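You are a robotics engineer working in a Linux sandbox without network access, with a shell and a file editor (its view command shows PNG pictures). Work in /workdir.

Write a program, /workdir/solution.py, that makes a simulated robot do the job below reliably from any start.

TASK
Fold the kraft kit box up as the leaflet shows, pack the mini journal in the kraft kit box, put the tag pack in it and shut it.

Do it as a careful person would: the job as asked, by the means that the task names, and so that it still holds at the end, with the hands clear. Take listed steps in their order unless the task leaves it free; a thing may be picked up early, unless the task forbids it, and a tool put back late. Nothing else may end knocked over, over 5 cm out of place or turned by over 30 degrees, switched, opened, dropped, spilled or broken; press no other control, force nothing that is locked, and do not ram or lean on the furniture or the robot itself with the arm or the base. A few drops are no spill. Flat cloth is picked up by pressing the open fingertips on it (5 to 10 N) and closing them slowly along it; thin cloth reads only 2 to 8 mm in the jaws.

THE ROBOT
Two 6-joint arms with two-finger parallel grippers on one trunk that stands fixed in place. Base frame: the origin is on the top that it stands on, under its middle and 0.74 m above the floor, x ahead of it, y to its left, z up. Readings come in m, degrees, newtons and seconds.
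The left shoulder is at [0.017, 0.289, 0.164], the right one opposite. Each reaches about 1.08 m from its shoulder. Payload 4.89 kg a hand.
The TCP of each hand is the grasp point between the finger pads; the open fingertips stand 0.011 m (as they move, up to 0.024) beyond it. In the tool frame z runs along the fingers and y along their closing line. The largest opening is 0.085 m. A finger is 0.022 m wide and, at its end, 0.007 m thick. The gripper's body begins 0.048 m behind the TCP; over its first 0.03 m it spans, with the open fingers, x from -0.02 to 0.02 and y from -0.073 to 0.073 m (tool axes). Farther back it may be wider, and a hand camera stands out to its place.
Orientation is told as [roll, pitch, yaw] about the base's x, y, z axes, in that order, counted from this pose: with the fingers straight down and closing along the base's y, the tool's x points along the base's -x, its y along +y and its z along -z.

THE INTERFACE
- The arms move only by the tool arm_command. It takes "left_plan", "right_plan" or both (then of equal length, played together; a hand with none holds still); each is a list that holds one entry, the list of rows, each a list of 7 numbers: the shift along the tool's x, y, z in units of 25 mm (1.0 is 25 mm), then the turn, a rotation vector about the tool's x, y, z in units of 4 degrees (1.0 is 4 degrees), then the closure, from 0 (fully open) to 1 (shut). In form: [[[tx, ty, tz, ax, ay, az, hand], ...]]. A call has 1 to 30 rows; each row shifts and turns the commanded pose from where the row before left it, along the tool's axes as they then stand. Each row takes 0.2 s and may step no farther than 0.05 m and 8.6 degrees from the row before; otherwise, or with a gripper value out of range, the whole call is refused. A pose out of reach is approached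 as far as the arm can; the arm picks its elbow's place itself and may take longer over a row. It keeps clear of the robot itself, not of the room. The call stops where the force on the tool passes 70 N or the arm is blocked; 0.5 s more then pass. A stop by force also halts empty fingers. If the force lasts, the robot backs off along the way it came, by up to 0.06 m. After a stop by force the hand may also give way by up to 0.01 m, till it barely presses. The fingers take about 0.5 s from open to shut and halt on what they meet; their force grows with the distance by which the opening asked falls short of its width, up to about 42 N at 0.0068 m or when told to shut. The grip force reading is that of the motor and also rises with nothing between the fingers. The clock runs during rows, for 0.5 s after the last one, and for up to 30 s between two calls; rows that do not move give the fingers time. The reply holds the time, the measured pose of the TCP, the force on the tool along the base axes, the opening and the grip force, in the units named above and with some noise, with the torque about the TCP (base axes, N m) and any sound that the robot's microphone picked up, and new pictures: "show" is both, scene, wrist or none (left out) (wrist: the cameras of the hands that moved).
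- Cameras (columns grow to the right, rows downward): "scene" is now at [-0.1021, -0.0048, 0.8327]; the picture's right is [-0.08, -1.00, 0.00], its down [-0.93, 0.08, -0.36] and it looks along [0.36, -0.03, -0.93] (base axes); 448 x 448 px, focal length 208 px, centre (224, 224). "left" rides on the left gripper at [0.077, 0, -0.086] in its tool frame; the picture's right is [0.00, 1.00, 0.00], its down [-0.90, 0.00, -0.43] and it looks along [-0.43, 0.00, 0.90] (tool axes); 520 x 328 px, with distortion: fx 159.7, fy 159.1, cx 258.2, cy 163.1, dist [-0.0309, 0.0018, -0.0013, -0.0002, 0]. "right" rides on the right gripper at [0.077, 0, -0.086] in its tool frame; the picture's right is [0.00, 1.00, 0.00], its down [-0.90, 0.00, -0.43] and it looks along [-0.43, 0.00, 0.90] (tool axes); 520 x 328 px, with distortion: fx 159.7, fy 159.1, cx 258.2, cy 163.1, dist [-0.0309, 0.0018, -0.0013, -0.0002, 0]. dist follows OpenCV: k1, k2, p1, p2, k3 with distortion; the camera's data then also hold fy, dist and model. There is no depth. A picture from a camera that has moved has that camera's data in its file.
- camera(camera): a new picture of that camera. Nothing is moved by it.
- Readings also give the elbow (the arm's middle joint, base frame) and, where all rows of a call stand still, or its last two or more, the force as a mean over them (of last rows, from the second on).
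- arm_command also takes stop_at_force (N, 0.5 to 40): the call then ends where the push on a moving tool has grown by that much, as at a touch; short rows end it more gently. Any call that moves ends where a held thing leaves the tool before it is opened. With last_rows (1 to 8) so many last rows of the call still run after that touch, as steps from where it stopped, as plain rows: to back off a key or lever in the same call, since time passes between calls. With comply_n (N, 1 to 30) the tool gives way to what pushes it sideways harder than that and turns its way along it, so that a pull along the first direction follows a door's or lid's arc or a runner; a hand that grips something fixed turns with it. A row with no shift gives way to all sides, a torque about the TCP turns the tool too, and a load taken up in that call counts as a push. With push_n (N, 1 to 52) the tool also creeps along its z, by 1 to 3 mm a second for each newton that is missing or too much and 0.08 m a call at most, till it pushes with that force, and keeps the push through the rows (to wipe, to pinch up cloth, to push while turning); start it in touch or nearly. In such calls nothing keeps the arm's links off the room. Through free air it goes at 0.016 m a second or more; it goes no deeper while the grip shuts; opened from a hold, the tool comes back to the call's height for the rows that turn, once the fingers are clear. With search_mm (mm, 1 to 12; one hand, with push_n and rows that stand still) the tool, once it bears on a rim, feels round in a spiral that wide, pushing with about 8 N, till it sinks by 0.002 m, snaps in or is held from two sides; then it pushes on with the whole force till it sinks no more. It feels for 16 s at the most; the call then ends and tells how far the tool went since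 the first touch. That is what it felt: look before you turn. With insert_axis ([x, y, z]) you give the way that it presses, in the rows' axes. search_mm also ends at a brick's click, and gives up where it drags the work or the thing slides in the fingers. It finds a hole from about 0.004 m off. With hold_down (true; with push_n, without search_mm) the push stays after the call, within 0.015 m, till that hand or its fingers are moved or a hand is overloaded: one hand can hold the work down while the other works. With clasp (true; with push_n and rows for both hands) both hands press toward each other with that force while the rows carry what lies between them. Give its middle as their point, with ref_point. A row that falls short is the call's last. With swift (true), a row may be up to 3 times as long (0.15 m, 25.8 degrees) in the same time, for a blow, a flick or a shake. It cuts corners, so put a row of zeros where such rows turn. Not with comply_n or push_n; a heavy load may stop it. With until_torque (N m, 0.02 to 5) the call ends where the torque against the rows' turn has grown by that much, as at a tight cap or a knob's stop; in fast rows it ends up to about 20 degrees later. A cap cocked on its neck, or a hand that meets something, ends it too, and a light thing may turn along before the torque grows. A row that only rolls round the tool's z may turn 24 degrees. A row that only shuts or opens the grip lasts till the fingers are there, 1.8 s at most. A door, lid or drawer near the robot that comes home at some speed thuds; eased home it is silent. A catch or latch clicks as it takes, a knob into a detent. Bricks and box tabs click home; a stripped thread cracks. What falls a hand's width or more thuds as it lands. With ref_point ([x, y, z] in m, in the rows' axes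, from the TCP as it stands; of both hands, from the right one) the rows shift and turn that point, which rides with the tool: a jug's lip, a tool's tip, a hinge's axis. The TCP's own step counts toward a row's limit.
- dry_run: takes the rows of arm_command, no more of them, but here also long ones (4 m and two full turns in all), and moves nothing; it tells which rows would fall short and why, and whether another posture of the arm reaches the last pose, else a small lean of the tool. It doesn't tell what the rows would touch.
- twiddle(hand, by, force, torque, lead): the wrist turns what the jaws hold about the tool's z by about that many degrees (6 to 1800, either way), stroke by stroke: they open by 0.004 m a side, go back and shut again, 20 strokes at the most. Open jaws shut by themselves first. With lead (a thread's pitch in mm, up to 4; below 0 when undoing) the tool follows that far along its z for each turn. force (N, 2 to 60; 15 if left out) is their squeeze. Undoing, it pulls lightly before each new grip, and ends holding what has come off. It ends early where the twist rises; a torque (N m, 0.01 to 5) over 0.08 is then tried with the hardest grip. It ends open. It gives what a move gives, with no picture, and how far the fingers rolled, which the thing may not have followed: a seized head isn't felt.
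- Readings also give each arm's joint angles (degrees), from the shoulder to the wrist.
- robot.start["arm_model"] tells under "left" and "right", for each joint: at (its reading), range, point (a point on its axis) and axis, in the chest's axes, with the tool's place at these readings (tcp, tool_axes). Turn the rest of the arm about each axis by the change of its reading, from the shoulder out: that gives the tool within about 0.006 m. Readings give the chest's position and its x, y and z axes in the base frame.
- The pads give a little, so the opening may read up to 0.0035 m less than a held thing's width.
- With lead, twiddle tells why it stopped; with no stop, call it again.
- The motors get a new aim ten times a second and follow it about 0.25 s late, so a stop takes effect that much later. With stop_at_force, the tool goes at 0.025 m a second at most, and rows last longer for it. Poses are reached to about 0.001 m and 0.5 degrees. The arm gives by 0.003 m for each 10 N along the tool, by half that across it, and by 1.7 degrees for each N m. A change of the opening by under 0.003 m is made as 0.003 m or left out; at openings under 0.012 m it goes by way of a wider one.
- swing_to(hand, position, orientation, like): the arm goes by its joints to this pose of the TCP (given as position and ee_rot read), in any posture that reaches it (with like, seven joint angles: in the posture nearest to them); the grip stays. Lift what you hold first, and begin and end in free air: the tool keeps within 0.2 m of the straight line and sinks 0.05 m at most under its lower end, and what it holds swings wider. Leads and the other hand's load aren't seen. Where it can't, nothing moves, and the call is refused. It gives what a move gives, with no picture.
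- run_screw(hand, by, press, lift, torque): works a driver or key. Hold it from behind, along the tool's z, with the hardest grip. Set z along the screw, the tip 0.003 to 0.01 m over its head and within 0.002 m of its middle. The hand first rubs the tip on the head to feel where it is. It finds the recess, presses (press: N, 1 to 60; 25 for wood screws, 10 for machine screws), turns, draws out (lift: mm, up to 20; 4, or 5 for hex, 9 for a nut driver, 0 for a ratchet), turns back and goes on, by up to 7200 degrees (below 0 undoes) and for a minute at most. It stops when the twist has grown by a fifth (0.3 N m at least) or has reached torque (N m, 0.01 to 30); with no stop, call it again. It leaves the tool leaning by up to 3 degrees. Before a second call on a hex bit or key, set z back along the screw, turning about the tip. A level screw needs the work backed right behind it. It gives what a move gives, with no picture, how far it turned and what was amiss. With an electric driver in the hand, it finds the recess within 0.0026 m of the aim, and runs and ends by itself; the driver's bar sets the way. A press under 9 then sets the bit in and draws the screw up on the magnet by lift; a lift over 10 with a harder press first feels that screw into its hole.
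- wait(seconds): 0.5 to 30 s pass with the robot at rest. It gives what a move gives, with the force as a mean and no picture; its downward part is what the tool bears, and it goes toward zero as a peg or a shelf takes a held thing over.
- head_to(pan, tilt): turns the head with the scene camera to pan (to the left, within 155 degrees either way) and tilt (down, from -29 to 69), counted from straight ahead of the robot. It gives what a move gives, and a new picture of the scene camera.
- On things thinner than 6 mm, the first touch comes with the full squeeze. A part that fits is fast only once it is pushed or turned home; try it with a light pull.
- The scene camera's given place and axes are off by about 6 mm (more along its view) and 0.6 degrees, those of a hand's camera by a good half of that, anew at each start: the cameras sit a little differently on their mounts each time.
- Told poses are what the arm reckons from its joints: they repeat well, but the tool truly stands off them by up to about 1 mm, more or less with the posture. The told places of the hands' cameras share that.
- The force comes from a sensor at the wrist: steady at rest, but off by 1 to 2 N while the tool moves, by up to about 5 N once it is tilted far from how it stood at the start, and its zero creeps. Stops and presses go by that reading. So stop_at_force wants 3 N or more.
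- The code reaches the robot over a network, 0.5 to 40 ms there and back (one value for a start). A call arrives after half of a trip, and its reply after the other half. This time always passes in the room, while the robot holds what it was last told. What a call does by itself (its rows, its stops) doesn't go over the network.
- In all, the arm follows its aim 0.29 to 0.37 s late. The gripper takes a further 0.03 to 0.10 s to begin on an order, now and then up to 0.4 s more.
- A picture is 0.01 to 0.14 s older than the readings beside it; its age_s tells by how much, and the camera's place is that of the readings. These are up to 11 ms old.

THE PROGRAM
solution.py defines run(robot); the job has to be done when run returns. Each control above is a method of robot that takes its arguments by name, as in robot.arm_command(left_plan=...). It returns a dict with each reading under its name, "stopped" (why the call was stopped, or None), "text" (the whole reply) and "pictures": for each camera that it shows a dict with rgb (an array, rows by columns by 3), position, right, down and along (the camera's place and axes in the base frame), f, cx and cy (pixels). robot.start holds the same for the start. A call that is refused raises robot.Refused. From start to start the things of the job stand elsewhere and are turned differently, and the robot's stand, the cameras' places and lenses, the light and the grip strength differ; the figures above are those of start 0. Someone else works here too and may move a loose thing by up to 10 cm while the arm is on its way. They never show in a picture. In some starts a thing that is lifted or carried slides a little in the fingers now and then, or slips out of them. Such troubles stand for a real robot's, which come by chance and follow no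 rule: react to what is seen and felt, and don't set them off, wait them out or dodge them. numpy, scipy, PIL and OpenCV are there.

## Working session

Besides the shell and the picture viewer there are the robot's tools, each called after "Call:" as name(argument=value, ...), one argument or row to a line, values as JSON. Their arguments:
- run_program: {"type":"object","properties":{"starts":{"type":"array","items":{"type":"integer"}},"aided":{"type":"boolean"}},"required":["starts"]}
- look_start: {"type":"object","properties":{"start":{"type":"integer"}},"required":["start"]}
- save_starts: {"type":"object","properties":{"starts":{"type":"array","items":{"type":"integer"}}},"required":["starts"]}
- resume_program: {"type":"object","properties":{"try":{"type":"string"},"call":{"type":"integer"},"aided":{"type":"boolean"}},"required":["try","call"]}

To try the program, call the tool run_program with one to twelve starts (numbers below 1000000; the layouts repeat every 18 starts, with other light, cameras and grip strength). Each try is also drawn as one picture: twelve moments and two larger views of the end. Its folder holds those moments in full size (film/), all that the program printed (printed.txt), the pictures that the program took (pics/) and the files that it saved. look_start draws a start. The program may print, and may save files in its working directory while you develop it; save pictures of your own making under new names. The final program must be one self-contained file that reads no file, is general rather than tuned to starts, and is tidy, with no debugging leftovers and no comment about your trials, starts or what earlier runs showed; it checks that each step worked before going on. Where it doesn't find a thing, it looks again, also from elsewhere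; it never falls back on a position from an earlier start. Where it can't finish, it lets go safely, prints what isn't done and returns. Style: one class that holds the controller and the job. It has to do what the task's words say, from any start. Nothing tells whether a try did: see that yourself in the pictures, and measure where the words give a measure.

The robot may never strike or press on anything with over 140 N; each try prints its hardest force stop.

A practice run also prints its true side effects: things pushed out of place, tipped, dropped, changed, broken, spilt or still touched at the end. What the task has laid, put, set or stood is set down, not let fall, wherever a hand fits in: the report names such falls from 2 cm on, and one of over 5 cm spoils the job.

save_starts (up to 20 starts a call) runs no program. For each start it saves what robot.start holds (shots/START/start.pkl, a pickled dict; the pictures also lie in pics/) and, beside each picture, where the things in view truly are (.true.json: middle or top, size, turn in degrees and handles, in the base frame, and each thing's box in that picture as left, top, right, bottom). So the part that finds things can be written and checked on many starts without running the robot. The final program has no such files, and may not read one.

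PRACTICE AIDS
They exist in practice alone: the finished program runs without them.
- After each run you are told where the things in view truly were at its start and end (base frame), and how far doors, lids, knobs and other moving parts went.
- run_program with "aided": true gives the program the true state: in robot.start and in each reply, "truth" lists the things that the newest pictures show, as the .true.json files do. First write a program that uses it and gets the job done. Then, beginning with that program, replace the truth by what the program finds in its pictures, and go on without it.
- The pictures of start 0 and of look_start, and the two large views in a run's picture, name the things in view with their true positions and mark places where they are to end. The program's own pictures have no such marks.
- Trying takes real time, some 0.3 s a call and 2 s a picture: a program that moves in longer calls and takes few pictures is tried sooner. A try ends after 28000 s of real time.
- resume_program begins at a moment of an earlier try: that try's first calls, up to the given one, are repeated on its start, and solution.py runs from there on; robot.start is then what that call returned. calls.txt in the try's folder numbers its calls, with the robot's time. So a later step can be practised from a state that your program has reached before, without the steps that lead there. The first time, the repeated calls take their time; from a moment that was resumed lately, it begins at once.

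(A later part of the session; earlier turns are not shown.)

```bash
cd /workdir/src; cat a2_model.py b_ctrl.py
```

```text
# ------------------------------------------------------------------------ the shapes of the things

CARD = 3.0
# Each panel of the flat blank: what it hangs on, and its corners anticlockwise, the crease first.
# A name with "left" has a mirror image, "right".
BLANK = {
    "base": (None, [(-69, -86.5), (69, -86.5), (69, 86.5), (-69, 86.5)]),
    "left side": ("base", [(-65.7, 86.5), (65.7, 86.5), (65.7, 125.5), (-65.7, 125.5)]),
    "left front ear": ("left side", [(65.7, 123.7), (65.7, 91), (116.2, 91), (116.2, 113), (97, 123.7)]),
    "left back ear": ("left side", [(-65.7, 91), (-65.7, 123.7), (-94, 123.7), (-112, 113), (-112, 91)]),
    "front wall": ("base", [(69, 88), (69, -88), (108, -88), (108, 88)]),
    "wall top": ("front wall", [(108, 83.3), (108, -83.3), (115, -83.3), (115, 83.3)]),
    "inner wall": ("wall top", [(115, 83.3), (115, -83.3), (152.5, -81.3), (152.5, -64), (155.4, -62), (155.4, -32),
                                (152.5, -30), (152.5, 30), (155.4, 32), (155.4, 62), (152.5, 64), (152.5, 81.3)]),
    "back wall": ("base", [(-69, -88), (-69, 88), (-108, 88), (-108, -88)]),
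    "lid": ("back wall", [(-108, -82), (-108, 82), (-236, 82), (-236, -82)]),
    "left wing": ("lid", [(-228.5, 82), (-112, 82), (-122, 96), (-134, 106.3), (-150, 112.9), (-217.5, 112.9)]),
    "flap": ("lid", [(-236, -78.5), (-236, 78.5), (-266.2, 64.5), (-266.2, -64.5)]),
}
BLANK.update({name.replace("left", "right"): (parent.replace("left", "right"),
                                              [(x, -y) for x, y in corners[1::-1] + corners[:1:-1]])
              for name, (parent, corners) in list(BLANK.items()) if "left" in name})
CREASES = [name for name in BLANK if name != "base"]

BOX = "kraft kit box"
ITEM_SIZE = {"mini journal": (82.0, 57.0, 17.0), "tag pack": (85.0, 50.0, 16.5)}
# Colours as log(red / green) and log(blue / green), counted from the grey of the table.
COLOUR = {BOX: (0.16, -0.255), "mini journal": (0.27, -0.235), "tag pack": (-0.13, -0.078)}


def dotted(corners, spacing=6.0):
    corners = np.array(corners, float)
    return np.vstack([np.linspace(start, end, int(np.ceil(np.linalg.norm(end - start) / spacing)), endpoint=False)
                      for start, end in zip(corners, np.roll(corners, -1, axis=0))])


FLAT_RIMS = {name: dotted([(x, y, CARD / 2) for x, y in corners]) for name, (_, corners) in BLANK.items()}


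def box_faces(folds):
    """Each panel's rim and half its thickness as a vector, with the creases at these angles."""
    placed = {}
    for name, (parent, corners) in BLANK.items():
        if parent is None:
            placed[name] = (np.eye(3), np.zeros(3))
            continue
        start, end = (np.array([*corner, CARD / 2]) for corner in corners[:2])
        fold = turn(folds.get(name, 0.0), (end - start) / np.linalg.norm(end - start))
        axes, origin = placed[parent]
        placed[name] = (axes @ fold, origin + axes @ (start - fold @ start))
    return [(FLAT_RIMS[name] @ axes.T + origin, axes[:, 2] * CARD / 2) for name, (axes, origin) in placed.items()]


def item_faces(name, level=0.0):
    length, width, height = ITEM_SIZE[name]
    low = np.array([(-length, -width, 0), (length, -width, 0), (length, width, 0), (-length, width, 0)]) / 2 + level * UP
    high = low + height * UP
    faces = [low, high] + [(low[n - 1], low[n], high[n], high[n - 1]) for n in range(4)]
    return [(dotted(face, 4.0), np.zeros(3)) for face in faces]


def placed_faces(place, faces):
    return [(on_table(place, rim), turn(place[2]) @ half) for rim, half in faces]


def rim_points(faces):
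    return (np.vstack([(rim + np.roll(rim, -1, axis=0)) / 2 for rim, _ in faces]),
            np.vstack([np.tile(half, (len(rim), 1)) for rim, half in faces]))


# ------------------------------------------------------------------------ pictures

def make_view(camera, picture):
    """A picture with its camera, and the colours in it counted from the table's grey."""
    rgb = picture["rgb"].astype(np.float32) + 3
    soft = cv2.GaussianBlur(rgb, (0, 0), 0.8)
    chroma = np.log(soft[..., ::2] / soft[..., 1:2])
    grey = np.zeros(2)
    for limit in (0.2, 0.12, 0.06):
        near = (np.linalg.norm(chroma - grey, axis=2) < limit) & (soft[..., 1] > np.percentile(soft, 40))
        grey = np.median(chroma[near], axis=0) if near.any() else grey
    rgb[..., ::2] /= np.exp(grey).astype(np.float32)
    return SimpleNamespace(camera=camera, picture=picture, rgb=rgb, chroma=(chroma - grey).astype(np.float32),
                           lit=soft.max(axis=2) > 0.2 * np.percentile(soft, 95),
                           origin=np.multiply(picture["position"], 1000))


def project(view, points, mount_errors):
    picture, mount_error = view.picture, mount_errors[view.camera]
    local = (points - view.origin) @ np.array([picture["right"], picture["down"], picture["along"]]).T - mount_error[:3]
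    local = local @ Rotation.from_rotvec(np.radians(mount_error[3:])).as_matrix()
    depth = np.maximum(local[..., 2], 1.0)
    x, y = np.clip(local[..., 0] / depth, -2.5, 2.5), np.clip(local[..., 1] / depth, -2.5, 2.5)
    k1, k2, p1, p2, k3 = picture.get("dist", np.zeros(5))
    r2 = x * x + y * y
    scale = 1 + r2 * (k1 + r2 * (k2 + r2 * k3))
    x, y = x * scale + 2 * p1 * x * y + p2 * (r2 + 2 * x * x), y * scale + p1 * (r2 + 2 * y * y) + 2 * p2 * x * y
    return np.stack([picture["cx"] + picture["f"] * x, picture["cy"] + picture.get("fy", picture["f"]) * y], axis=-1)


def read(image, pixels):
    pixels = pixels.astype(np.float32)
    return cv2.remap(image.astype(np.float32), pixels[..., 0], pixels[..., 1], cv2.INTER_LINEAR)


def tint(view, colour):
    """How much of a colour each pixel has: 0 on the table, 1 on the thing."""
    return np.clip(view.chroma @ colour / np.dot(colour, colour), -0.2, 1.0)


def likeness(view, colour):
    off_hue = view.chroma @ (-colour[1], colour[0]) / np.linalg.norm(colour)
    return np.clip(2 * tint(view, colour) - 0.7, 0, 1) * np.exp(-0.5 * (off_hue / 0.05) ** 2) * view.lit


def greyness(view):
    return np.exp(-0.5 * (view.chroma ** 2).sum(axis=2) / 0.07 ** 2) * view.lit


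def silhouette(view, faces, mount_errors):
    covered = np.zeros(view.lit.shape, np.uint8)
    for rim, _ in faces:
        cv2.fillPoly(covered, [np.round(project(view, rim, mount_errors) * 16).astype(np.int32)], 1, shift=4)
    return covered


def card_covered(views, faces, mount_errors):
    """By how many pixels the card outweighs the table within a model's silhouettes."""
    return sum(((np.maximum(tint(view, COLOUR[BOX]), 0) - 0.5) * view.lit * silhouette(view, faces, mount_errors)).sum()
               for view in views)


def outline_matches(view, faces, mount_errors, colour, reach):
    """Pairs the rim points that stand out against the table with the edges seen near them.

    Gives how many there are in sight and, for those that have an edge within reach, their
    numbers, the face of the card that shows, the outward direction and the edge's pixel.
    """
    rims = [project(view, rim, mount_errors) for rim, _ in faces]
    points, halves = rim_points(faces)
    along = np.vstack([np.roll(rim, -1, axis=0) - rim for rim in rims])
    outward = along[:, ::-1] * (1, -1) / (np.linalg.norm(along, axis=1, keepdims=True) + 1e-9)
    pixels = project(view, points, mount_errors)
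    probes = read(silhouette(view, faces, mount_errors),
                  pixels[:, None] + outward[:, None] * np.array([-2.5, -1.5, 1.5, 2.5])[:, None])
    sense = probes[:, :2].mean(axis=1) - probes[:, 2:].mean(axis=1)
    outward *= np.sign(sense)[:, None]
    face = np.sign(((project(view, points + halves, mount_errors) - pixels) * outward).sum(axis=1))
    pixels = project(view, points + face[:, None] * halves, mount_errors)

    steps = np.arange(-reach - 4, reach + 4.1, 0.5)
    lines = pixels[:, None] + outward[:, None] * steps[:, None]
    tints, lit = read(tint(view, colour), lines), read(view.lit, lines)
    inner, outer, clear = (np.lib.stride_tricks.sliding_window_view(values, 17, axis=1)[..., part].mean(axis=2)
                           for values, part in ((tints, slice(0, 7)), (tints, slice(10, 17)), (lit, slice(0, 17))))
    fall = (inner - outer) * (clear > 0.95)
    best = np.argmax(fall - 0.15 * np.abs(steps[8:-8]) / reach, axis=1)
    rows = np.arange(len(best))
    in_sight = (np.abs(sense) > 0.6) & (clear[:, 2 * reach] > 0.95)
    found = np.flatnonzero(in_sight & (fall[rows, best] > 0.45) & (outer[rows, best] < 0.3))

    # Colour in excess of grey mixes linearly across a blurred edge, whatever shadow lies there.
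    excess = read((view.rgb[..., ::2] - view.rgb[..., 1:2]) @ colour, lines)[found]
    excess = np.take_along_axis(excess, best[found, None] + np.arange(17), axis=1)
    full, empty = excess[:, :4].mean(axis=1), excess[:, -4:].mean(axis=1)
    share = (excess[:, 4:-4].mean(axis=1) - empty) / np.maximum(full - empty, 1e-3)
    offset = steps[best[found] + 8] + 4.5 * (np.clip(share, 0, 1) - 0.5)
    return in_sight.sum(), found, face[found], outward[found], pixels[found] + outward[found] * offset[:, None]


def fit_outline(views, scene_of, guess, doubt, colour, reaches):
    """The numbers near a guess with which a model's outline best meets the edges in the views.

    scene_of gives the model's faces and the cameras' mount errors for these numbers. Also
    tells what share of the outline in sight lies on an edge.
    """
    guess, doubt = np.array(guess, float), np.array(doubt, float)
    shift = np.zeros(len(guess))

    def misses(shift, matches):
        faces, mount_errors = scene_of(guess + shift * doubt)
        points, halves = rim_points(faces)
        return np.concatenate([
            ((project(view, points[found] + face[:, None] * halves[found], mount_errors) - edges) * outward).sum(axis=1)
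            for view, (_, found, face, outward, edges) in zip(views, matches)])

    def softened(shift, matches, scale):
        miss = misses(shift, matches) / scale
        return np.concatenate([np.sign(miss) * np.sqrt(np.log1p(miss ** 2)), shift])

    for reach in reaches:
        matches = [outline_matches(view, *scene_of(guess + shift * doubt), colour, reach) for view in views]
        shift = least_squares(softened, shift, args=(matches, max(0.7, reach / 4)), max_nfev=8).x
    good = (np.abs(misses(shift, matches)) < 1.2).sum()
    return guess + shift * doubt, good / max(80, sum(match[0] for match in matches))


def best_match(thing, ground, cell, faces, headings, allowed=True):
    """The cell and heading at which a map shows these faces with ground round them, and how well (to 1)."""
    half = int(max(np.linalg.norm(rim[:, :2], axis=1).max() for rim, _ in faces) / cell) + 7
    best = (-1.0, None, None)
    for heading in headings:
        inside = np.zeros((2 * half + 1, 2 * half + 1), np.uint8)
        for rim, _ in faces:
            cv2.fillPoly(inside, [np.round(on_table((0, 0, heading), rim)[:, :2] / cell + half).astype(np.int32)], 1)
        ring = cv2.dilate(inside, np.ones((9, 9))) - cv2.dilate(inside, np.ones((3, 3)))
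        fill, surround = (cv2.filter2D(image, -1, (part / part.sum()).astype(np.float32), borderType=cv2.BORDER_CONSTANT)
                          for image, part in ((thing, inside), (ground - thing, ring)))
        score = np.sqrt(np.clip(fill, 0, 1) * np.clip(surround, 0, 1)) * allowed
        spot = np.unravel_index(np.argmax(score), score.shape)
        best = max(best, (float(score[spot]), spot, heading))
    return best


def mapped(views, mount_errors, points, *kinds):
    """For each kind of pixel, how much the views show of it at these points."""
    seen = sum(read(np.dstack([view.lit, *(kind(view) for kind in kinds)]), project(view, points, mount_errors))
               for view in views)
    return np.moveaxis(seen[..., 1:] / np.maximum(seen[..., :1], 1.0), -1, 0)


def search_table(views, mount_errors, name, faces):
    """The place on the table that looks most like this thing, and how well."""
    top = max(rim[:, 2].max() for rim, _ in faces)
    grid = np.stack(np.meshgrid(np.arange(-300, 650, 4.0), np.arange(-650, 650, 4.0), top), axis=-1)[:, :, 0]
    thing, table = mapped(views, mount_errors, grid, partial(likeness, colour=COLOUR[name]), greyness)
    in_reach = (np.abs(grid[..., 0] - 230) < 250) & (np.abs(grid[..., 1]) < 520)
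    headings = np.arange(-180.0, 180.0, 4.0) if name == BOX else np.arange(-90.0, 90.0, 7.5)
    score, spot, heading = best_match(thing, table, 4.0, faces, headings, in_reach)
    return np.array([*grid[spot][:2], heading]), score


def search_box(views, mount_errors, name, box, level):
    """The place in the box frame that looks most like this thing at this level, and how well."""
    grid = np.stack(np.meshgrid(np.arange(-150, 150, 1.5), np.arange(-195, 195, 1.5), level + ITEM_SIZE[name][2]), axis=-1)[:, :, 0]
    thing, card = mapped(views, mount_errors, on_table(box, grid),
                         *(partial(likeness, colour=COLOUR[kind]) for kind in (name, BOX)))
    thing = np.clip(thing - card, 0, 1)
    near = (np.abs(grid[..., 0]) < 88) & (np.abs(grid[..., 1]) < 135)
    score, spot, heading = best_match(thing, 1 - thing, 1.5, item_faces(name), np.arange(-90.0, 90.0, 3.0), near)
    return np.array([*grid[spot][:2], heading]), score


class KitBoxPacker:
    def __init__(self, robot):
        self.robot = robot
        self.reply = robot.start
        self.aim = {hand: self.measured(hand) for hand in HANDS}
        self.mount_errors = {camera: np.zeros(6) for camera in (*HANDS, "scene")}
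        self.calibrated = False
        self.box = None
        self.folds = dict.fromkeys(CREASES, 0.0)
        self.clicks = 0
        self.items = {}  # where each thing to be packed was last seen on the table
        self.packed = set()
        self.load = None  # the hand that carries a thing, and where it picked it up

    # ---------------------------------------------------------------- moving the hands

    def measured(self, hand):
        axes = Rotation.from_euler("xyz", self.reply[hand + "_ee_rot"], degrees=True).as_matrix() @ TOOL_DOWN
        opening = float(np.clip(self.width(hand), 0.0, FULL_OPENING))
        return np.array(self.reply[hand + "_position"]) * 1000 + axes[:, 2] * tip_reach(opening), axes, opening

    def width(self, hand):
        return self.reply[hand + "_width"] * 1000

    def trim(self, *hands):
        """Counts further moves from where these hands stand; the openings asked for stay."""
        for hand in hands:
            tip, axes, width = self.measured(hand)
            opening = self.aim[hand][2]
            self.aim[hand] = (tip + axes[:, 2] * (tip_reach(opening) - tip_reach(width)), axes, opening)

    def note(self, reply):
        self.reply = reply
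        self.clicks += reply["text"].count("click")

    def pause(self, seconds):
        self.note(self.robot.wait(seconds=seconds))

    def sample(self, paths, speed, spin):
        """One waypoint a row for each hand; the hands pass their n-th waypoints together."""
        tracks = {hand: [self.aim[hand]] for hand in paths}
        for n in range(max(map(len, paths.values()))):
            legs = {hand: (tracks[hand][-1], path[min(n, len(path) - 1)]) for hand, path in paths.items()}
            seconds = max(max(np.linalg.norm(end[0] - start[0]) / speed,
                              np.degrees(Rotation.from_matrix(start[1].T @ end[1]).magnitude()) / spin)
                          for start, end in legs.values())
            count = max(1, int(np.ceil(seconds / ROW_TIME - 1e-6)))
            for hand, (start, end) in legs.items():
                tracks[hand] += [(start[0] + (end[0] - start[0]) * share, between(start[1], end[1], share),
                                  start[2] + (end[2] - start[2]) * share)
                                 for share in np.arange(1, count + 1) / count]
        return {hand: track[1:] for hand, track in tracks.items()}

    def rows(self, hand, track):
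        poses = [(tip - axes[:, 2] * tip_reach(opening), axes, opening)
                 for tip, axes, opening in [self.aim[hand]] + track]
        return [[*map(float, before.T @ (tcp - start) / 25),
                 *map(float, np.degrees(Rotation.from_matrix(before.T @ axes).as_rotvec()) / 4),
                 float(np.clip(1 - opening / FULL_OPENING, 0, 1))]
                for (start, before, _), (tcp, axes, opening) in zip(poses, poses[1:])]

    def move(self, speed=120.0, spin=35.0, guard=None, push=None, **paths):
        """Runs the hands through their waypoints.

        A guard (N) ends the move at a touch, and tells so. With a push (N) the fingers keep
        pressing on what lies under them.
        """
        tracks = self.sample(paths, min(speed, 25.0) if guard else speed, spin)
        options = {"stop_at_force": guard} if guard else {"push_n": push} if push else {}
        length, done = len(next(iter(tracks.values()))), 0
        while done < length:
            part = {hand: track[done:done + 30] for hand, track in tracks.items()}
            self.note(self.robot.arm_command(**{hand + "_plan": [self.rows(hand, part[hand])] for hand in part}, **options))
            stop = self.reply["stopped"] or ""
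            row = re.search(r"row (\d+)", stop)
            last = min(int(row.group(1)), 30) - 1 if row else -1
            self.aim.update({hand: part[hand][last] for hand in part})
            if not stop and "out of reach" not in self.reply["text"]:
                done += 30
                continue
            tracks.update({hand: [self.aim[hand]] * length for hand in HANDS if hand not in tracks})
            self.trim(*HANDS)
            if "left the tool" in stop and row and not self.load:  # card has only shifted between the pads
                done += last
            elif guard and stop and "left the tool" not in stop:
                return True
            else:
                raise RuntimeError(stop or "a hand could not reach its place")
        return False

    def grip(self, hand, opening):
        """Sets the opening with the fingertips kept in place, and gives the width read."""
        self.move(**{hand: [(*self.aim[hand][:2], opening)] * 4})
        return self.width(hand)

    def raised(self, hand, height):
        tip, axes, opening = self.aim[hand]
        return np.array([tip[0], tip[1], max(tip[2], height)]), axes, opening

    def backed(self, hand, distance):
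        tip, axes, opening = self.aim[hand]
        return tip - distance * axes[:, 2], axes, opening

    def route(self, hand, goal, height):
        """Up to a height, then round the arm's foot to over the goal, without winding the wrist up."""
        start, foot = self.raised(hand, height), ARM_FOOT[hand]
        ends = [(np.linalg.norm(tip[:2] - foot), bearing(tip[:2] - foot), max(tip[2], height),
                 wrap(bearing(axes[:, 0]), wrist_roll_middle(hand, tip, axes))) for tip, axes, _ in (start, goal)]
        tilts = [turn(-end[3]) @ pose[1] for end, pose in zip(ends, (start, goal))]
        path = [start]
        for share in (0.25, 0.5, 0.75, 1.0):
            radius, angle, z, yaw = (1 - share) * np.array(ends[0]) + share * np.array(ends[1])
            tip = np.array([foot[0] + radius * cos(angle), foot[1] + radius * sin(angle), z])
            path.append((tip, turn(yaw) @ between(*tilts, share), goal[2]))
        return path

    def travel(self, height=75.0, **goals):
        """Takes the hands over everything lower than a height, and feels the last of the way down."""
        paths = {hand: self.route(hand, goal, height) for hand, goal in goals.items()}
        for hand, (tip, axes, opening) in goals.items():
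            paths[hand].append((np.array([tip[0], tip[1], max(tip[2], 55.0)]), axes, opening))
        self.move(speed=180.0, **paths)
        if any(tip[2] < 55 for tip, _, _ in goals.values()):
            self.descend(**goals)

    def descend(self, **goals):
        self.trim(*goals)
        if self.move(guard=12.0, **{hand: [goal] for hand, goal in goals.items()}):
            raise RuntimeError("a hand met something on its way down")

    def at(self, x, y, z, axes, opening=0.0):
        """A waypoint given in the box frame."""
        return on_table(self.box, (x, y, z)), turn(self.box[2]) @ axes, opening

    def resting(self, hand):
        return np.array([315.0, 275.0 * SIDE[hand], 160.0]), tool_axes(70 * SIDE[hand]), FULL_OPENING

    def reaching(self, hand, x, y, z, camera):
        """Shut fingers with their lowest corner at z; near the arm's foot the wrist leans away from it."""
        out = np.array([x, y]) - ARM_FOOT[hand]
        lean = np.degrees(np.arcsin(np.clip((NEAREST_WRIST - np.linalg.norm(out)) / WRIST_TO_TIP, 0, 0.6)))
        axes = tool_axes(camera, lean, bearing(out))
        return np.array([x, y, z + np.abs(axes[2, :2]) @ (EDGE, 4.0)]), axes, 0.0

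    def let_go(self):
        """Puts back what is being carried, frees both hands and lifts them clear."""
        if self.load:
            (hand, source), self.load = self.load, None
            if self.width(hand) > source[2] + 2.5:
                self.move(speed=90.0, **{hand: self.route(hand, source, CARRY)})
                self.move(guard=4.0, **{hand: [source]})
        self.aim = {hand: self.measured(hand) for hand in HANDS}
        opened = {hand: (tip, axes, min(FULL_OPENING, width + 14) if width > 1.5 else 0.0)
                  for hand, (tip, axes, width) in self.aim.items()}
        self.move(**{hand: [opened[hand]] * 4 for hand in HANDS})
        self.move(speed=50.0, **{hand: [self.backed(hand, 50.0)] for hand in HANDS})
        self.move(**{hand: [self.raised(hand, self.headroom())] for hand in HANDS})
```

```bash
cd /workdir/src; cat c_look.py d_prep.py
```

```text
    # ---------------------------------------------------------------- looking

    def look(self, *cameras):
        self.pause(0.5)
        return [make_view(camera, self.robot.camera(camera=camera)["pictures"][camera]) for camera in cameras]

    def headroom(self, *shapes):
        """A height at which the fingertips pass over the box as it stands, or may stand."""
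        return max(rim[:, 2].max() for shape in (self.folds, *shapes) for rim, _ in box_faces(shape)) + 35

    def overviews(self):
        """Yields pictures of the whole table, from other places each time."""
        for x, y, z, camera in ((240, 150, 280, 180), (300, 260, 260, 110), (330, 110, 330, 150)):
            self.travel(height=330.0, **{hand: (np.array([x, y * SIDE[hand], z], float),
                                                tool_axes(camera * SIDE[hand]), FULL_OPENING) for hand in HANDS})
            yield self.look(*HANDS, "scene")

    def fit_box(self, views, place, shape, loose=()):
        """The share of the box's outline that agrees with the views, its place and its loose creases."""
        names = [name for name in CREASES if shape[name] or name in loose]
        fitted, share = fit_outline(
            [view for view in views if view.camera in HANDS],
            lambda numbers: (placed_faces(numbers, box_faces(dict(zip(names, numbers[3:])))), self.mount_errors),
            [*place, *(shape[name] for name in names)], [8, 8, 3, *(8 if name in loose else 1.5 for name in names)],
            COLOUR[BOX], (14, 7, 3, 2) if self.calibrated else (14, 7, 4))
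        return share, fitted[:3], {**shape, **{name: angle for name, angle in zip(names, fitted[3:]) if name in loose}}

    def find_box(self, shapes=None, views=None):
        """Searches the table for the box, which has one of these shapes."""
        shapes = shapes or [self.folds]
        for views in itertools.chain([views] if views else [], self.overviews()):
            place, score = search_table(views, self.mount_errors, BOX, box_faces(shapes[0]))
            if not self.calibrated:
                if score > 0.65:
                    self.box = self.fit_box(views, place, shapes[0])[1]
                    return
                continue
            places = [place] + [self.box + (x, y, 0) for x in range(-80, 81, 40) for y in range(-80, 81, 40)]
            share, place, _ = max((self.fit_box(views, place, shape) for place in places for shape in shapes),
                                  key=lambda fit: fit[0])
            if share > 0.45:
                self.box = place
                return
        raise RuntimeError("the box is not to be seen")

    def look_at_box(self, goal=None):
        """Measures the box from both sides; each crease in the goal may or may not have got there."""
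        goal = goal or {}
        choices = [(angle, self.folds[name]) if abs(angle - self.folds[name]) > 20 else (angle,)
                   for name, angle in goal.items()]
        shapes = [{**self.folds, **dict(zip(goal, angles))} for angles in itertools.product(*choices)]
        for _ in range(2):
            self.travel(height=self.headroom(*shapes), **{
                hand: self.at(0, 105 * SIDE[hand], 170, tool_axes(90 * SIDE[hand]), FULL_OPENING) for hand in HANDS})
            views = self.look(*HANDS)
            fits = [self.fit_box(views, self.box, shape, goal) for shape in shapes]
            # Where the views leave it open, a crease is taken to be where it was bent to.
            merits = [card_covered(views, placed_faces(place, box_faces(fitted)), self.mount_errors)
                      + 35 * sum(shape[name] == angle for name, angle in goal.items())
                      for shape, (_, place, fitted) in zip(shapes, fits)]
            share, place, fitted = fits[int(np.argmax(merits))]
            if share > 0.5:
                self.box, self.folds = place, fitted
                return views
            self.find_box([self.folds] + shapes[:len(shapes) > 1])
        raise RuntimeError("the box does not have the shape expected")

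    def calibrate(self):
        """Finds how the hand cameras sit on their mounts from views of the flat blank, all round."""
        views = []
        for hand in HANDS:
            self.travel(height=120.0, **{OTHER[hand]: self.resting(OTHER[hand])})
            for camera, x, z in ((180, 0, 150), (90, -30, 200), (90, 60, 110), (30, 10, 150)):
                camera *= SIDE[hand]
                self.travel(height=110.0, **{hand: self.at(x - 45 * cos(camera), -45 * sin(camera), z,
                                                           tool_axes(camera), FULL_OPENING)})
                views += self.look(hand)
        flat = box_faces({})
        fitted, share = fit_outline(
            views, lambda numbers: (placed_faces(numbers, flat), {"left": numbers[3:9], "right": numbers[9:]}),
            [*self.box, *np.zeros(12)], [10, 10, 4] + 2 * [3, 3, 5, 0.5, 0.5, 0.5], COLOUR[BOX], (12, 6, 3, 2))
        if share < 0.65:
            raise RuntimeError("the views of the blank do not agree")
        self.box = fitted[:3]
        self.mount_errors.update(left=fitted[3:9], right=fitted[9:])
        self.calibrated = True

    def spot_item(self, name, views):
        """Takes a thing's place on the table from the views, if it is clearly in them."""
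        faces = item_faces(name)
        place, score = search_table(views, self.mount_errors, name, faces)
        if score < 0.55:
            return False
        nearest = min(views, key=lambda view: np.linalg.norm(view.origin - (*place[:2], 0)))
        self.items[name] = fit_outline([nearest], lambda numbers: (placed_faces(numbers, faces), self.mount_errors),
                                       place, [6, 6, 8], COLOUR[name], (6, 3, 2))[0]
        return True

    def nearer_hand(self, name):
        return "left" if self.items[name][1] > 0 else "right"

    def find_item(self, name):
        """Looks for a thing from beside the box, and failing that from farther off."""
        hand = self.nearer_hand(name)
        self.travel(height=self.headroom(), **{hand: self.resting(hand)})
        if not any(self.spot_item(name, views) for views in itertools.chain([self.look(hand)], self.overviews())):
            raise RuntimeError(f"the {name} is not to be seen")

    def survey(self):
        self.items = {}
        for views in self.overviews():
            if all([self.spot_item(name, views) for name in ITEM_SIZE if name not in self.items]):
                return self.find_box(views=views)
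        raise RuntimeError("the things to be packed are not to be seen")

    # ---------------------------------------------------------------- making room

    def parking_spot(self, hand):
        """Beside the stations and the blank, and where the hand can later pick a thing up."""
        rim = np.vstack([rim for rim, _ in placed_faces(self.box, box_faces(self.folds))])
        for y in np.arange(275.0, 340.0, 10.0) * SIDE[hand]:
            if np.linalg.norm(rim[:, :2] - (305.0, y), axis=1).min() > 105:
                break
        return np.array([305.0, y])

    def drag(self, hand, top, path):
        """Presses a fingertip on a thing of this height, and draws it along a path that is given on the table."""
        path = [(tip + (top - 2.2) * UP, axes, opening) for tip, axes, opening in path]
        self.travel(height=self.headroom() + 40, **{hand: (path[0][0] + 55 * UP, *path[0][1:])})
        self.trim(hand)
        if self.move(guard=5.0, **{hand: [(path[0][0] + 6 * UP, *path[0][1:])]}):  # it leans on something
            above = (self.aim[hand][0] - path[0][0])[2] * UP
            self.move(speed=10.0, push=6.0, **{hand: [(tip + above, axes, opening) for tip, axes, opening in path]})
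            self.trim(hand)
        else:
            self.move(speed=8.0, **{hand: path[:1]})
            self.move(speed=35.0, **{hand: path[1:]})
        self.move(speed=60.0, **{hand: [self.raised(hand, 70)]})

    def park(self, name):
        """Slides a thing out of the way of the folding."""
        for _ in range(4):
            hand = self.nearer_hand(name)
            spot = self.parking_spot(hand)
            if np.linalg.norm(self.items[name][:2] - spot) < 20:
                return
            self.drag(hand, ITEM_SIZE[name][2], [self.reaching(hand, *point, 0, bearing(point - ARM_FOOT[hand]) + 90 * SIDE[hand])
                                                 for point in np.linspace(self.items[name][:2], spot, 6)])
            self.find_item(name)
        raise RuntimeError(f"the {name} could not be moved aside")

    def make_room(self):
        """Looks whether the things that still wait on the table have stayed aside."""
        for name in ITEM_SIZE:
            if name not in self.packed:
                self.find_item(name)
                self.park(name)

    def clamp_spots(self, place, edges, gap):
        """Where the two fingers stand on the table, this far off two opposite edges of the blank."""
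        across = np.subtract(*edges) / np.linalg.norm(np.subtract(*edges))
        return {hand: on_table(place, [*(edge + across * SIDE[hand] * (EDGE + gap)), 0])[:2]
                for hand, edge in zip(HANDS, edges)}

    def clamp_reach(self, places, edges):
        """Through how many of these places both hands can follow two edges of the blank."""
        for count, place in enumerate(places):
            spots = self.clamp_spots(place, edges, 0.0 if count else 12.0)
            if not 40 < bearing(spots["left"] - spots["right"]) < 155 or any(
                    np.linalg.norm(spot) < 112 or np.linalg.norm(spot - ARM_FOOT[hand]) < 235
                    or spot[0] + SIDE[hand] * spot[1] < 130 for hand, spot in spots.items()):
                return count
        return len(places)

    def nudge_blank(self):
        """Turns and slides the blank toward its station, held lightly between two fingertips."""
        rim = np.vstack([rim for rim, _ in box_faces({})])
        goal = np.array([*FRONT_STATION[:2], wrap(FRONT_STATION[2], self.box[2])])
        places = np.linspace(self.box, goal, 3 + int(abs(goal[2] - self.box[2]) / 4))
        for place in places[1:]:
            place[0] -= max(0.0, on_table(place, rim)[:, 0].max() - FARTHEST_AHEAD)
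        edges = max((pair[::order] for panel, angle, *pair in CLAMP_EDGES if abs(self.folds[panel] - angle) < 15
                     for order in (1, -1)),
                    key=lambda pair: self.clamp_reach(places, pair))
        places = places[:self.clamp_reach(places, edges)]
        if len(places) < 2:
            raise RuntimeError("no two edges of the blank are in reach")

        def fingers(steps):
            paths = {hand: [] for hand in HANDS}
            for place, gap, z in steps:
                spots = self.clamp_spots(place, edges, gap)
                for hand in HANDS:
                    paths[hand].append(self.reaching(hand, *spots[hand], z, bearing(spots[hand] - spots[OTHER[hand]])))
            return paths

        self.travel(**{hand: path[0] for hand, path in fingers([(places[0], 12, 5)]).items()})
        self.trim(*HANDS)
        self.move(speed=15.0, **fingers([(places[0], 12, HOVER), (places[0], -0.8, HOVER)]))
        self.move(speed=40.0, spin=20.0, **fingers([(place, -0.8, HOVER) for place in places]))
        self.move(speed=40.0, **fingers([(places[-1], 6, HOVER), (places[-1], 8, 30)]))
        self.box = places[-1]

    def bring_to(self, station):
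        """Slides the box to a station, unless it stands there."""
        has_wall = self.folds["front wall"] > 75
        shift, twist = (7.0, 2.5) if has_wall else (13.0, 4.5)
        for _ in range(9):
            if np.linalg.norm(self.box[:2] - station[:2]) < shift and abs(wrap(self.box[2] - station[2])) < twist:
                self.box[2] = wrap(self.box[2])
                return
            if has_wall:
                self.travel(height=self.headroom(), left=self.resting("left"))
                self.take_wall("right", 0, 18)
                self.slide_box(station, 0, 18)
            else:
                self.nudge_blank()
            if self.calibrated:
                self.look_at_box()
            else:
                self.find_box()
        raise RuntimeError("the box could not be brought into reach")

    def prepare(self):
        self.survey()
        for name in ITEM_SIZE:
            self.park(name)
        self.bring_to(FRONT_STATION)
        self.calibrate()
```

```bash
cd /workdir/src; cat e_fold.py
```

```text
    # ---------------------------------------------------------------- folding
    # A crease keeps only part of a bend, so each panel is bent well past its goal and held there.

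    def pin(self, hand, x, y, push=None, level=CARD):
        """A fingertip over a spot of the box, or pressing it down with this force."""
        z = level + EDGE * sin(15) + (6.0 if push is None else -GIVE * push)
        return self.at(x, y, z, tool_axes(90 * SIDE[hand], 15))

    def wall_grip(self, hand, y, z, lean=0.0, back=0.0, opening=WALL_GRIP):
        """Astride the front wall, the wrist leaning to the hand's own side."""
        return self.at(65.5, y + SIDE[hand] * back * sin(lean), z + back * cos(lean),
                       tool_axes(90 * SIDE[hand], lean), opening)

    def take_wall(self, hand, y, z, lean=0.0):
        self.travel(height=self.headroom(), **{hand: self.wall_grip(hand, y, z, lean, 50, 30)})
        self.descend(**{hand: self.wall_grip(hand, y, z, lean, 0, 30)})
        if not WALL_GRIP + 0.8 < self.grip(hand, WALL_GRIP) < 13.0:
            raise RuntimeError("the front wall is not between the fingers")

    def leave_wall(self, hand):
        self.grip(hand, 30.0)
        self.move(speed=80.0, **{hand: [self.backed(hand, 65.0)]})

    def slide_box(self, station, y, z, lean=0.0):
        """Slides the box, whose front wall the right hand holds, to a station and lets go."""
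        path = []
        for self.box in np.linspace(self.box, station, 5):
            path.append(self.wall_grip("right", y, z, lean))
        self.move(speed=55.0, spin=20.0, right=path)
        self.leave_wall("right")

    def beside(self, hand, *spots):
        """A path on the hand's own side of the box, by the (y, z) of the inner edge of its fingertips."""
        return [self.at(0, SIDE[hand] * (y + EDGE), z, tool_axes(90 * SIDE[hand])) for y, z in spots]

    def fold_side(self, hand):
        """Presses on a flat side's edge, takes it up and bends it over; the other hand holds the base down."""
        beside, holder, spot = partial(self.beside, hand), OTHER[hand], (0, -44 * SIDE[hand])
        self.travel(**{holder: self.pin(holder, *spot), hand: beside((134.5, 5))[0]})
        self.move(speed=15.0, **{holder: [self.pin(holder, *spot, push=42)]})
        self.trim(hand)
        self.move(speed=12.0, **{hand: beside((134.5, HOVER), (127.5, HOVER), (126.5, -0.3), (121, -0.3), (120.5, 4), (118.5, 10))})
        self.move(speed=27.0, **{hand: beside((115.5, 18), (110, 25), (100, 26), (88, 25), (66, 22), (57, 15))})
        self.pause(5.5)
        self.move(speed=50.0, **{hand: beside((88, 28), (100, 30), (105, 60))})
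        self.move(speed=60.0, **{holder: [self.raised(holder, 65)]})

    def fold_ear(self, hand, end):
        """Sweeps an ear round its upright crease; end is 1 at the front and -1 at the back."""
        side, holder = SIDE[hand], OTHER[hand]

        def finger(angle, z=None):
            facing = min(angle, 75)
            clear = CARD / 2 + EDGE * abs(cos(angle - facing)) + 10 * abs(sin(angle - facing))
            return self.at(end * (65.7 + 33 * cos(angle) + clear * sin(angle)), side * (90 - 33 * sin(angle) + clear * cos(angle)),
                           z or np.interp(angle, (0, 70, 110), (12, 16, 26)),
                           tool_axes(bearing((end * sin(facing), side * cos(facing))), np.interp(angle, (70, 110), (8, 0))))

        spot = (-25 if end > 0 else 0, -48 * side)
        self.travel(**{holder: self.pin(holder, *spot), hand: self.at(97 * end, 119 * side, 12, tool_axes(90 * side, 8))})
        self.move(speed=15.0, **{holder: [self.pin(holder, *spot, push=18)]})
        self.move(speed=60.0, **{hand: [finger(angle) for angle in (0, 20, 45, 60, 80, 90, 110, 125, 147)]})
        self.pause(4.5)
        self.move(**{hand: [finger(angle) for angle in (120, 100, 80, 60)] + [finger(60, 65)]})
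        self.move(**{holder: [self.raised(holder, 65)]})

    def straighten_sides(self):
        self.travel(**{hand: self.beside(hand, (110, 28))[0] for hand in HANDS})
        self.move(speed=30.0, **{hand: self.beside(hand, (95, 28), (86, 28)) for hand in HANDS})
        self.pause(2)
        self.move(speed=75.0, **{hand: self.beside(hand, (105, 28), (105, 60)) for hand in HANDS})

    def lift_front_edge(self):
        """One finger presses on the blank's front edge and takes it up; the other, kept low, takes it over."""
        def fingers(*stages):
            path = []
            for first_x, first_z, second_x, second_z in stages:
                span = np.array([first_x - second_x, 34.0, first_z - second_z])
                across = span / np.linalg.norm(span)
                axes = turn(bearing(across) - 90) @ turn(np.degrees(np.arcsin(across[2])), (1, 0, 0)) @ tool_axes(0)
                path.append(self.at(*(second_x + EDGE, -22, second_z) + span / 2, axes, np.linalg.norm(span) - 7))
            return path

        self.travel(right=fingers((163, 5, 168, 6))[0])
        self.trim("right")
        self.move(speed=15.0, right=fingers((155.5, 2, 160.5, 3), (155.5, -1, 160.5, 1.5)))
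        self.move(speed=6.0, right=fingers((149.8, -1, 155.5, 1.5)))
        self.move(speed=20.0, right=fingers((149.5, 6, 155, 2), (148.7, 13, 154, 2)))
        self.move(speed=10.0, right=fingers((149.2, 13, 149.2, 2), (154, 13, 149.2, 2)))
        self.move(speed=30.0, right=fingers(*((x + 5, z + 11, x, z) for x, z in ((147, 10), (143.5, 20), (137, 30), (128, 39), (114, 48)))))

    def hold_base(self):
        self.travel(height=self.headroom(), left=self.pin("left", -35, 45))
        self.move(speed=15.0, left=[self.pin("left", -35, 45, push=36)])

    def raise_front_wall(self):
        """Pushes the front wall upright and creases its top over the ears."""
        def finger(*spots):
            return [self.at(x + EDGE, -15, z, tool_axes(0)) for x, z in spots]

        self.hold_base()
        if self.folds["front wall"] < 25:
            self.lift_front_edge()
        else:
            self.travel(height=110.0, right=finger((135, 40))[0])
        self.move(speed=40.0, right=finger((94, 61), (76, 68), (68, 72), (54, 70), (54, 70)))
        self.move(speed=25.0, right=finger((41, 59), (29, 47), (22, 43), (22, 34), (24, 27), (25.5, 24)))
        self.pause(5)
        self.move(speed=75.0, right=finger((20, 36), (14, 50), (14, 95)))
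        self.move(speed=60.0, left=[self.raised("left", 75)])

    def jaws(self, y, rear_x, rear_z, front_x, front_z):
        """A waypoint of the right hand, by the inner edges of its fingertips, which stand one behind the other."""
        lean = np.degrees(np.arctan2(rear_z - front_z, front_x - rear_x))
        return self.at((rear_x + front_x) / 2, y, (rear_z + front_z) / 2, tool_axes(-90, lean, 0),
                       np.hypot(front_x - rear_x, front_z - rear_z))

    def roll_inner_wall(self):
        """Pinches the inner wall down over the ears, and presses its tabs into their slots."""
        jaws = partial(self.jaws, -30)

        def tilted(rear_x):  # one fingertip pushes the inner wall's foot, the other pad backs the wall's top
            rise = (rear_x - 55.5) * 15 / 32
            return jaws(rear_x, 9, rear_x + np.sqrt(15 ** 2 - rise ** 2), 9 + rise)

        self.hold_base()
        self.travel(height=100.0, right=jaws(60, 130, 130, 82))
        self.move(speed=75.0, right=[jaws(42, 72, 111, 25)])
        self.move(speed=40.0, right=[jaws(10, 70, 72, 27)] * 2)
        for tips in ((36, 45, 71.5, 24), (42, 30, 71.5, 22), (50, 14, 71.5, 14), (48, 9, 71.5, 9), (55.5, 9, 70.5, 9)):
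            self.move(speed=20.0, spin=15.0, right=[jaws(*tips)] * 3)
        self.move(speed=80.0, left=[self.raised("left", 65)] + [self.pin("left", 64, 70, level=z) for z in (56, 44)])
        for foot in (66.0, 67.0, 68.0):
            self.move(speed=15.0, left=[self.pin("left", 64, 70, push=0, level=45)])
            self.move(spin=10.0, right=[tilted(foot)])
            self.move(speed=10.0, left=[self.pin("left", 64, 70, push=40, level=42)])
            self.pause(1)
            self.move(spin=10.0, right=[tilted(61.0), jaws(55.5, 9, 71.5, 9)])
            if self.clicks > 1:
                break
        self.pause(4)
        self.move(speed=60.0, left=[self.raised("left", 75), self.pin("left", -35, 90, level=75)])
        self.leave_wall("right")
        if not self.clicks:
            raise RuntimeError("the tabs have not clicked home")
        self.folds.update({"wall top": 85.0, "inner wall": 94.0, "left front ear": 89.0, "right front ear": 89.0})

    def raise_back_wall(self):
        """Tips the tray till a leaning finger fits under the left wing, and swings the lid up with that."""
        def tipped(angle):
            tip, axes, opening = self.wall_grip("right", -55, 22, 20)
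            pivot, tilt = on_table(self.box, (70.5, 0, 0)), turn(angle, turn(self.box[2])[:, 1])
            return pivot + tilt @ (tip - pivot), tilt @ axes, opening

        def under(angle, y=100.0):
            return self.at(-77 - 110 * cos(angle), y, 110 * sin(angle) - 28, tool_axes(90, 45))

        self.take_wall("right", -55, 22, 20)
        self.travel(height=self.headroom(), left=under(35, 140))
        self.move(speed=30.0, spin=12.0, right=[tipped(angle) for angle in (8, 16, 24)])
        self.move(speed=50.0, left=[under(35)])
        self.move(speed=30.0, spin=12.0, right=[tipped(angle) for angle in (16, 8, 0)])
        self.move(speed=50.0, left=[under(angle) for angle in range(45, 96, 10)])
        self.pause(5)
        self.move(speed=50.0, left=[under(angle) for angle in range(85, 34, -10)] + [under(35, 150)])
        self.leave_wall("right")

    def astride_lid(self, hand, angle, opening=60.0, depth=21.0, gap=0.0):
        """The rear finger behind the flap's edge, with the back wall and the lid at this angle."""
        lean = 15 * cos(angle)  # keeps the wrist off the mast
        return self.at(-69 - 197 * cos(angle) - CARD / 2 - gap + max(opening, CARD) / 2, 45 * SIDE[hand],
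                       197 * sin(angle) - depth - opening / 2 * sin(lean), tool_axes(90 * SIDE[hand], lean, 0), opening)

    def stand_lid(self, hand, depth):
        """Pushes the lid upright and pinches it this far from the top; the other hand holds the front wall."""
        start = self.folds["back wall"]
        self.take_wall(OTHER[hand], -55 * SIDE[hand], 22, 20)
        self.travel(height=self.headroom(), **{hand: self.astride_lid(hand, start, gap=20)})
        self.move(speed=70.0, **{hand: [self.astride_lid(hand, angle, depth=np.interp(angle, (72, 90), (21, depth)))
                                        for angle in np.linspace(start, 90, 8)]})
        self.move(speed=50.0, **{hand: [self.astride_lid(hand, 90, opening, depth) for opening in (40, 20, 0, 0, 0)]})
        if not 1.5 < self.width(hand) < 5.0:
            raise RuntimeError("the lid is not between the fingers")

    def fold_wing(self, hand):
        """Sweeps a wing round its crease, while the other hand holds the lid upright."""
        side, holder = SIDE[hand], OTHER[hand]

        def finger(angle, gap=0.0, z=130.0):
            clear = CARD / 2 + EDGE + gap
            return self.at(-69 + 26 * sin(angle) - clear * cos(angle), side * (82 + 26 * cos(angle) + clear * sin(angle)), z,
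                           tool_axes(side * (180 - angle), 12 * abs(cos(angle))))

        self.stand_lid(holder, 53)
        try:
            self.leave_wall(hand)
            self.move(**{hand: [finger(90, 30, 140), finger(45, 25), finger(0, 12)]})
            self.move(speed=30.0, **{hand: [finger(angle) for angle in np.linspace(0, 172, 13)]})
            self.pause(5.5)
            self.move(speed=50.0, **{hand: [finger(angle) for angle in range(150, 89, -15)] + [finger(90, 30, 140)]})
        finally:  # the lid's spring would push a free tray across the table
            self.take_wall(hand, -55 * SIDE[holder], 22, 20)
            self.move(speed=50.0, **{holder: [self.astride_lid(holder, 90, opening, 53) for opening in (20, 40, 60)]})
            self.move(speed=70.0, **{holder: [self.astride_lid(holder, angle) for angle in (75, 60, 48)]
                                     + [self.astride_lid(holder, 45, gap=12)]})
            self.leave_wall(hand)

    def fold_flap(self):
        """Pinches the flap of the upright lid and bends it, as the lid goes back."""
        def on_flap(angle, bend, opening=0.0, back=0.0):
            lean = angle - 90 + bend
            return self.at(-69 - 167 * cos(angle) + (7.5 + back) * sin(lean), 45,
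                           CARD / 2 + 167 * sin(angle) + (7.5 + back) * cos(lean), tool_axes(90, lean, 0), opening)

        self.stand_lid("left", 21)
        self.move(speed=60.0, spin=20.0, left=[on_flap(90 - 44 * share, 102 * share) for share in np.linspace(0.1, 1, 10)])
        self.pause(3)
        self.move(speed=60.0, spin=25.0, left=[on_flap(45, bend) for bend in (85, 70, 57)])
        self.grip("left", 26.0)
        self.move(speed=80.0, left=[on_flap(45, 57, 26, 55)])
        self.slide_box(PACK_STATION, -55, 22, 20)
```

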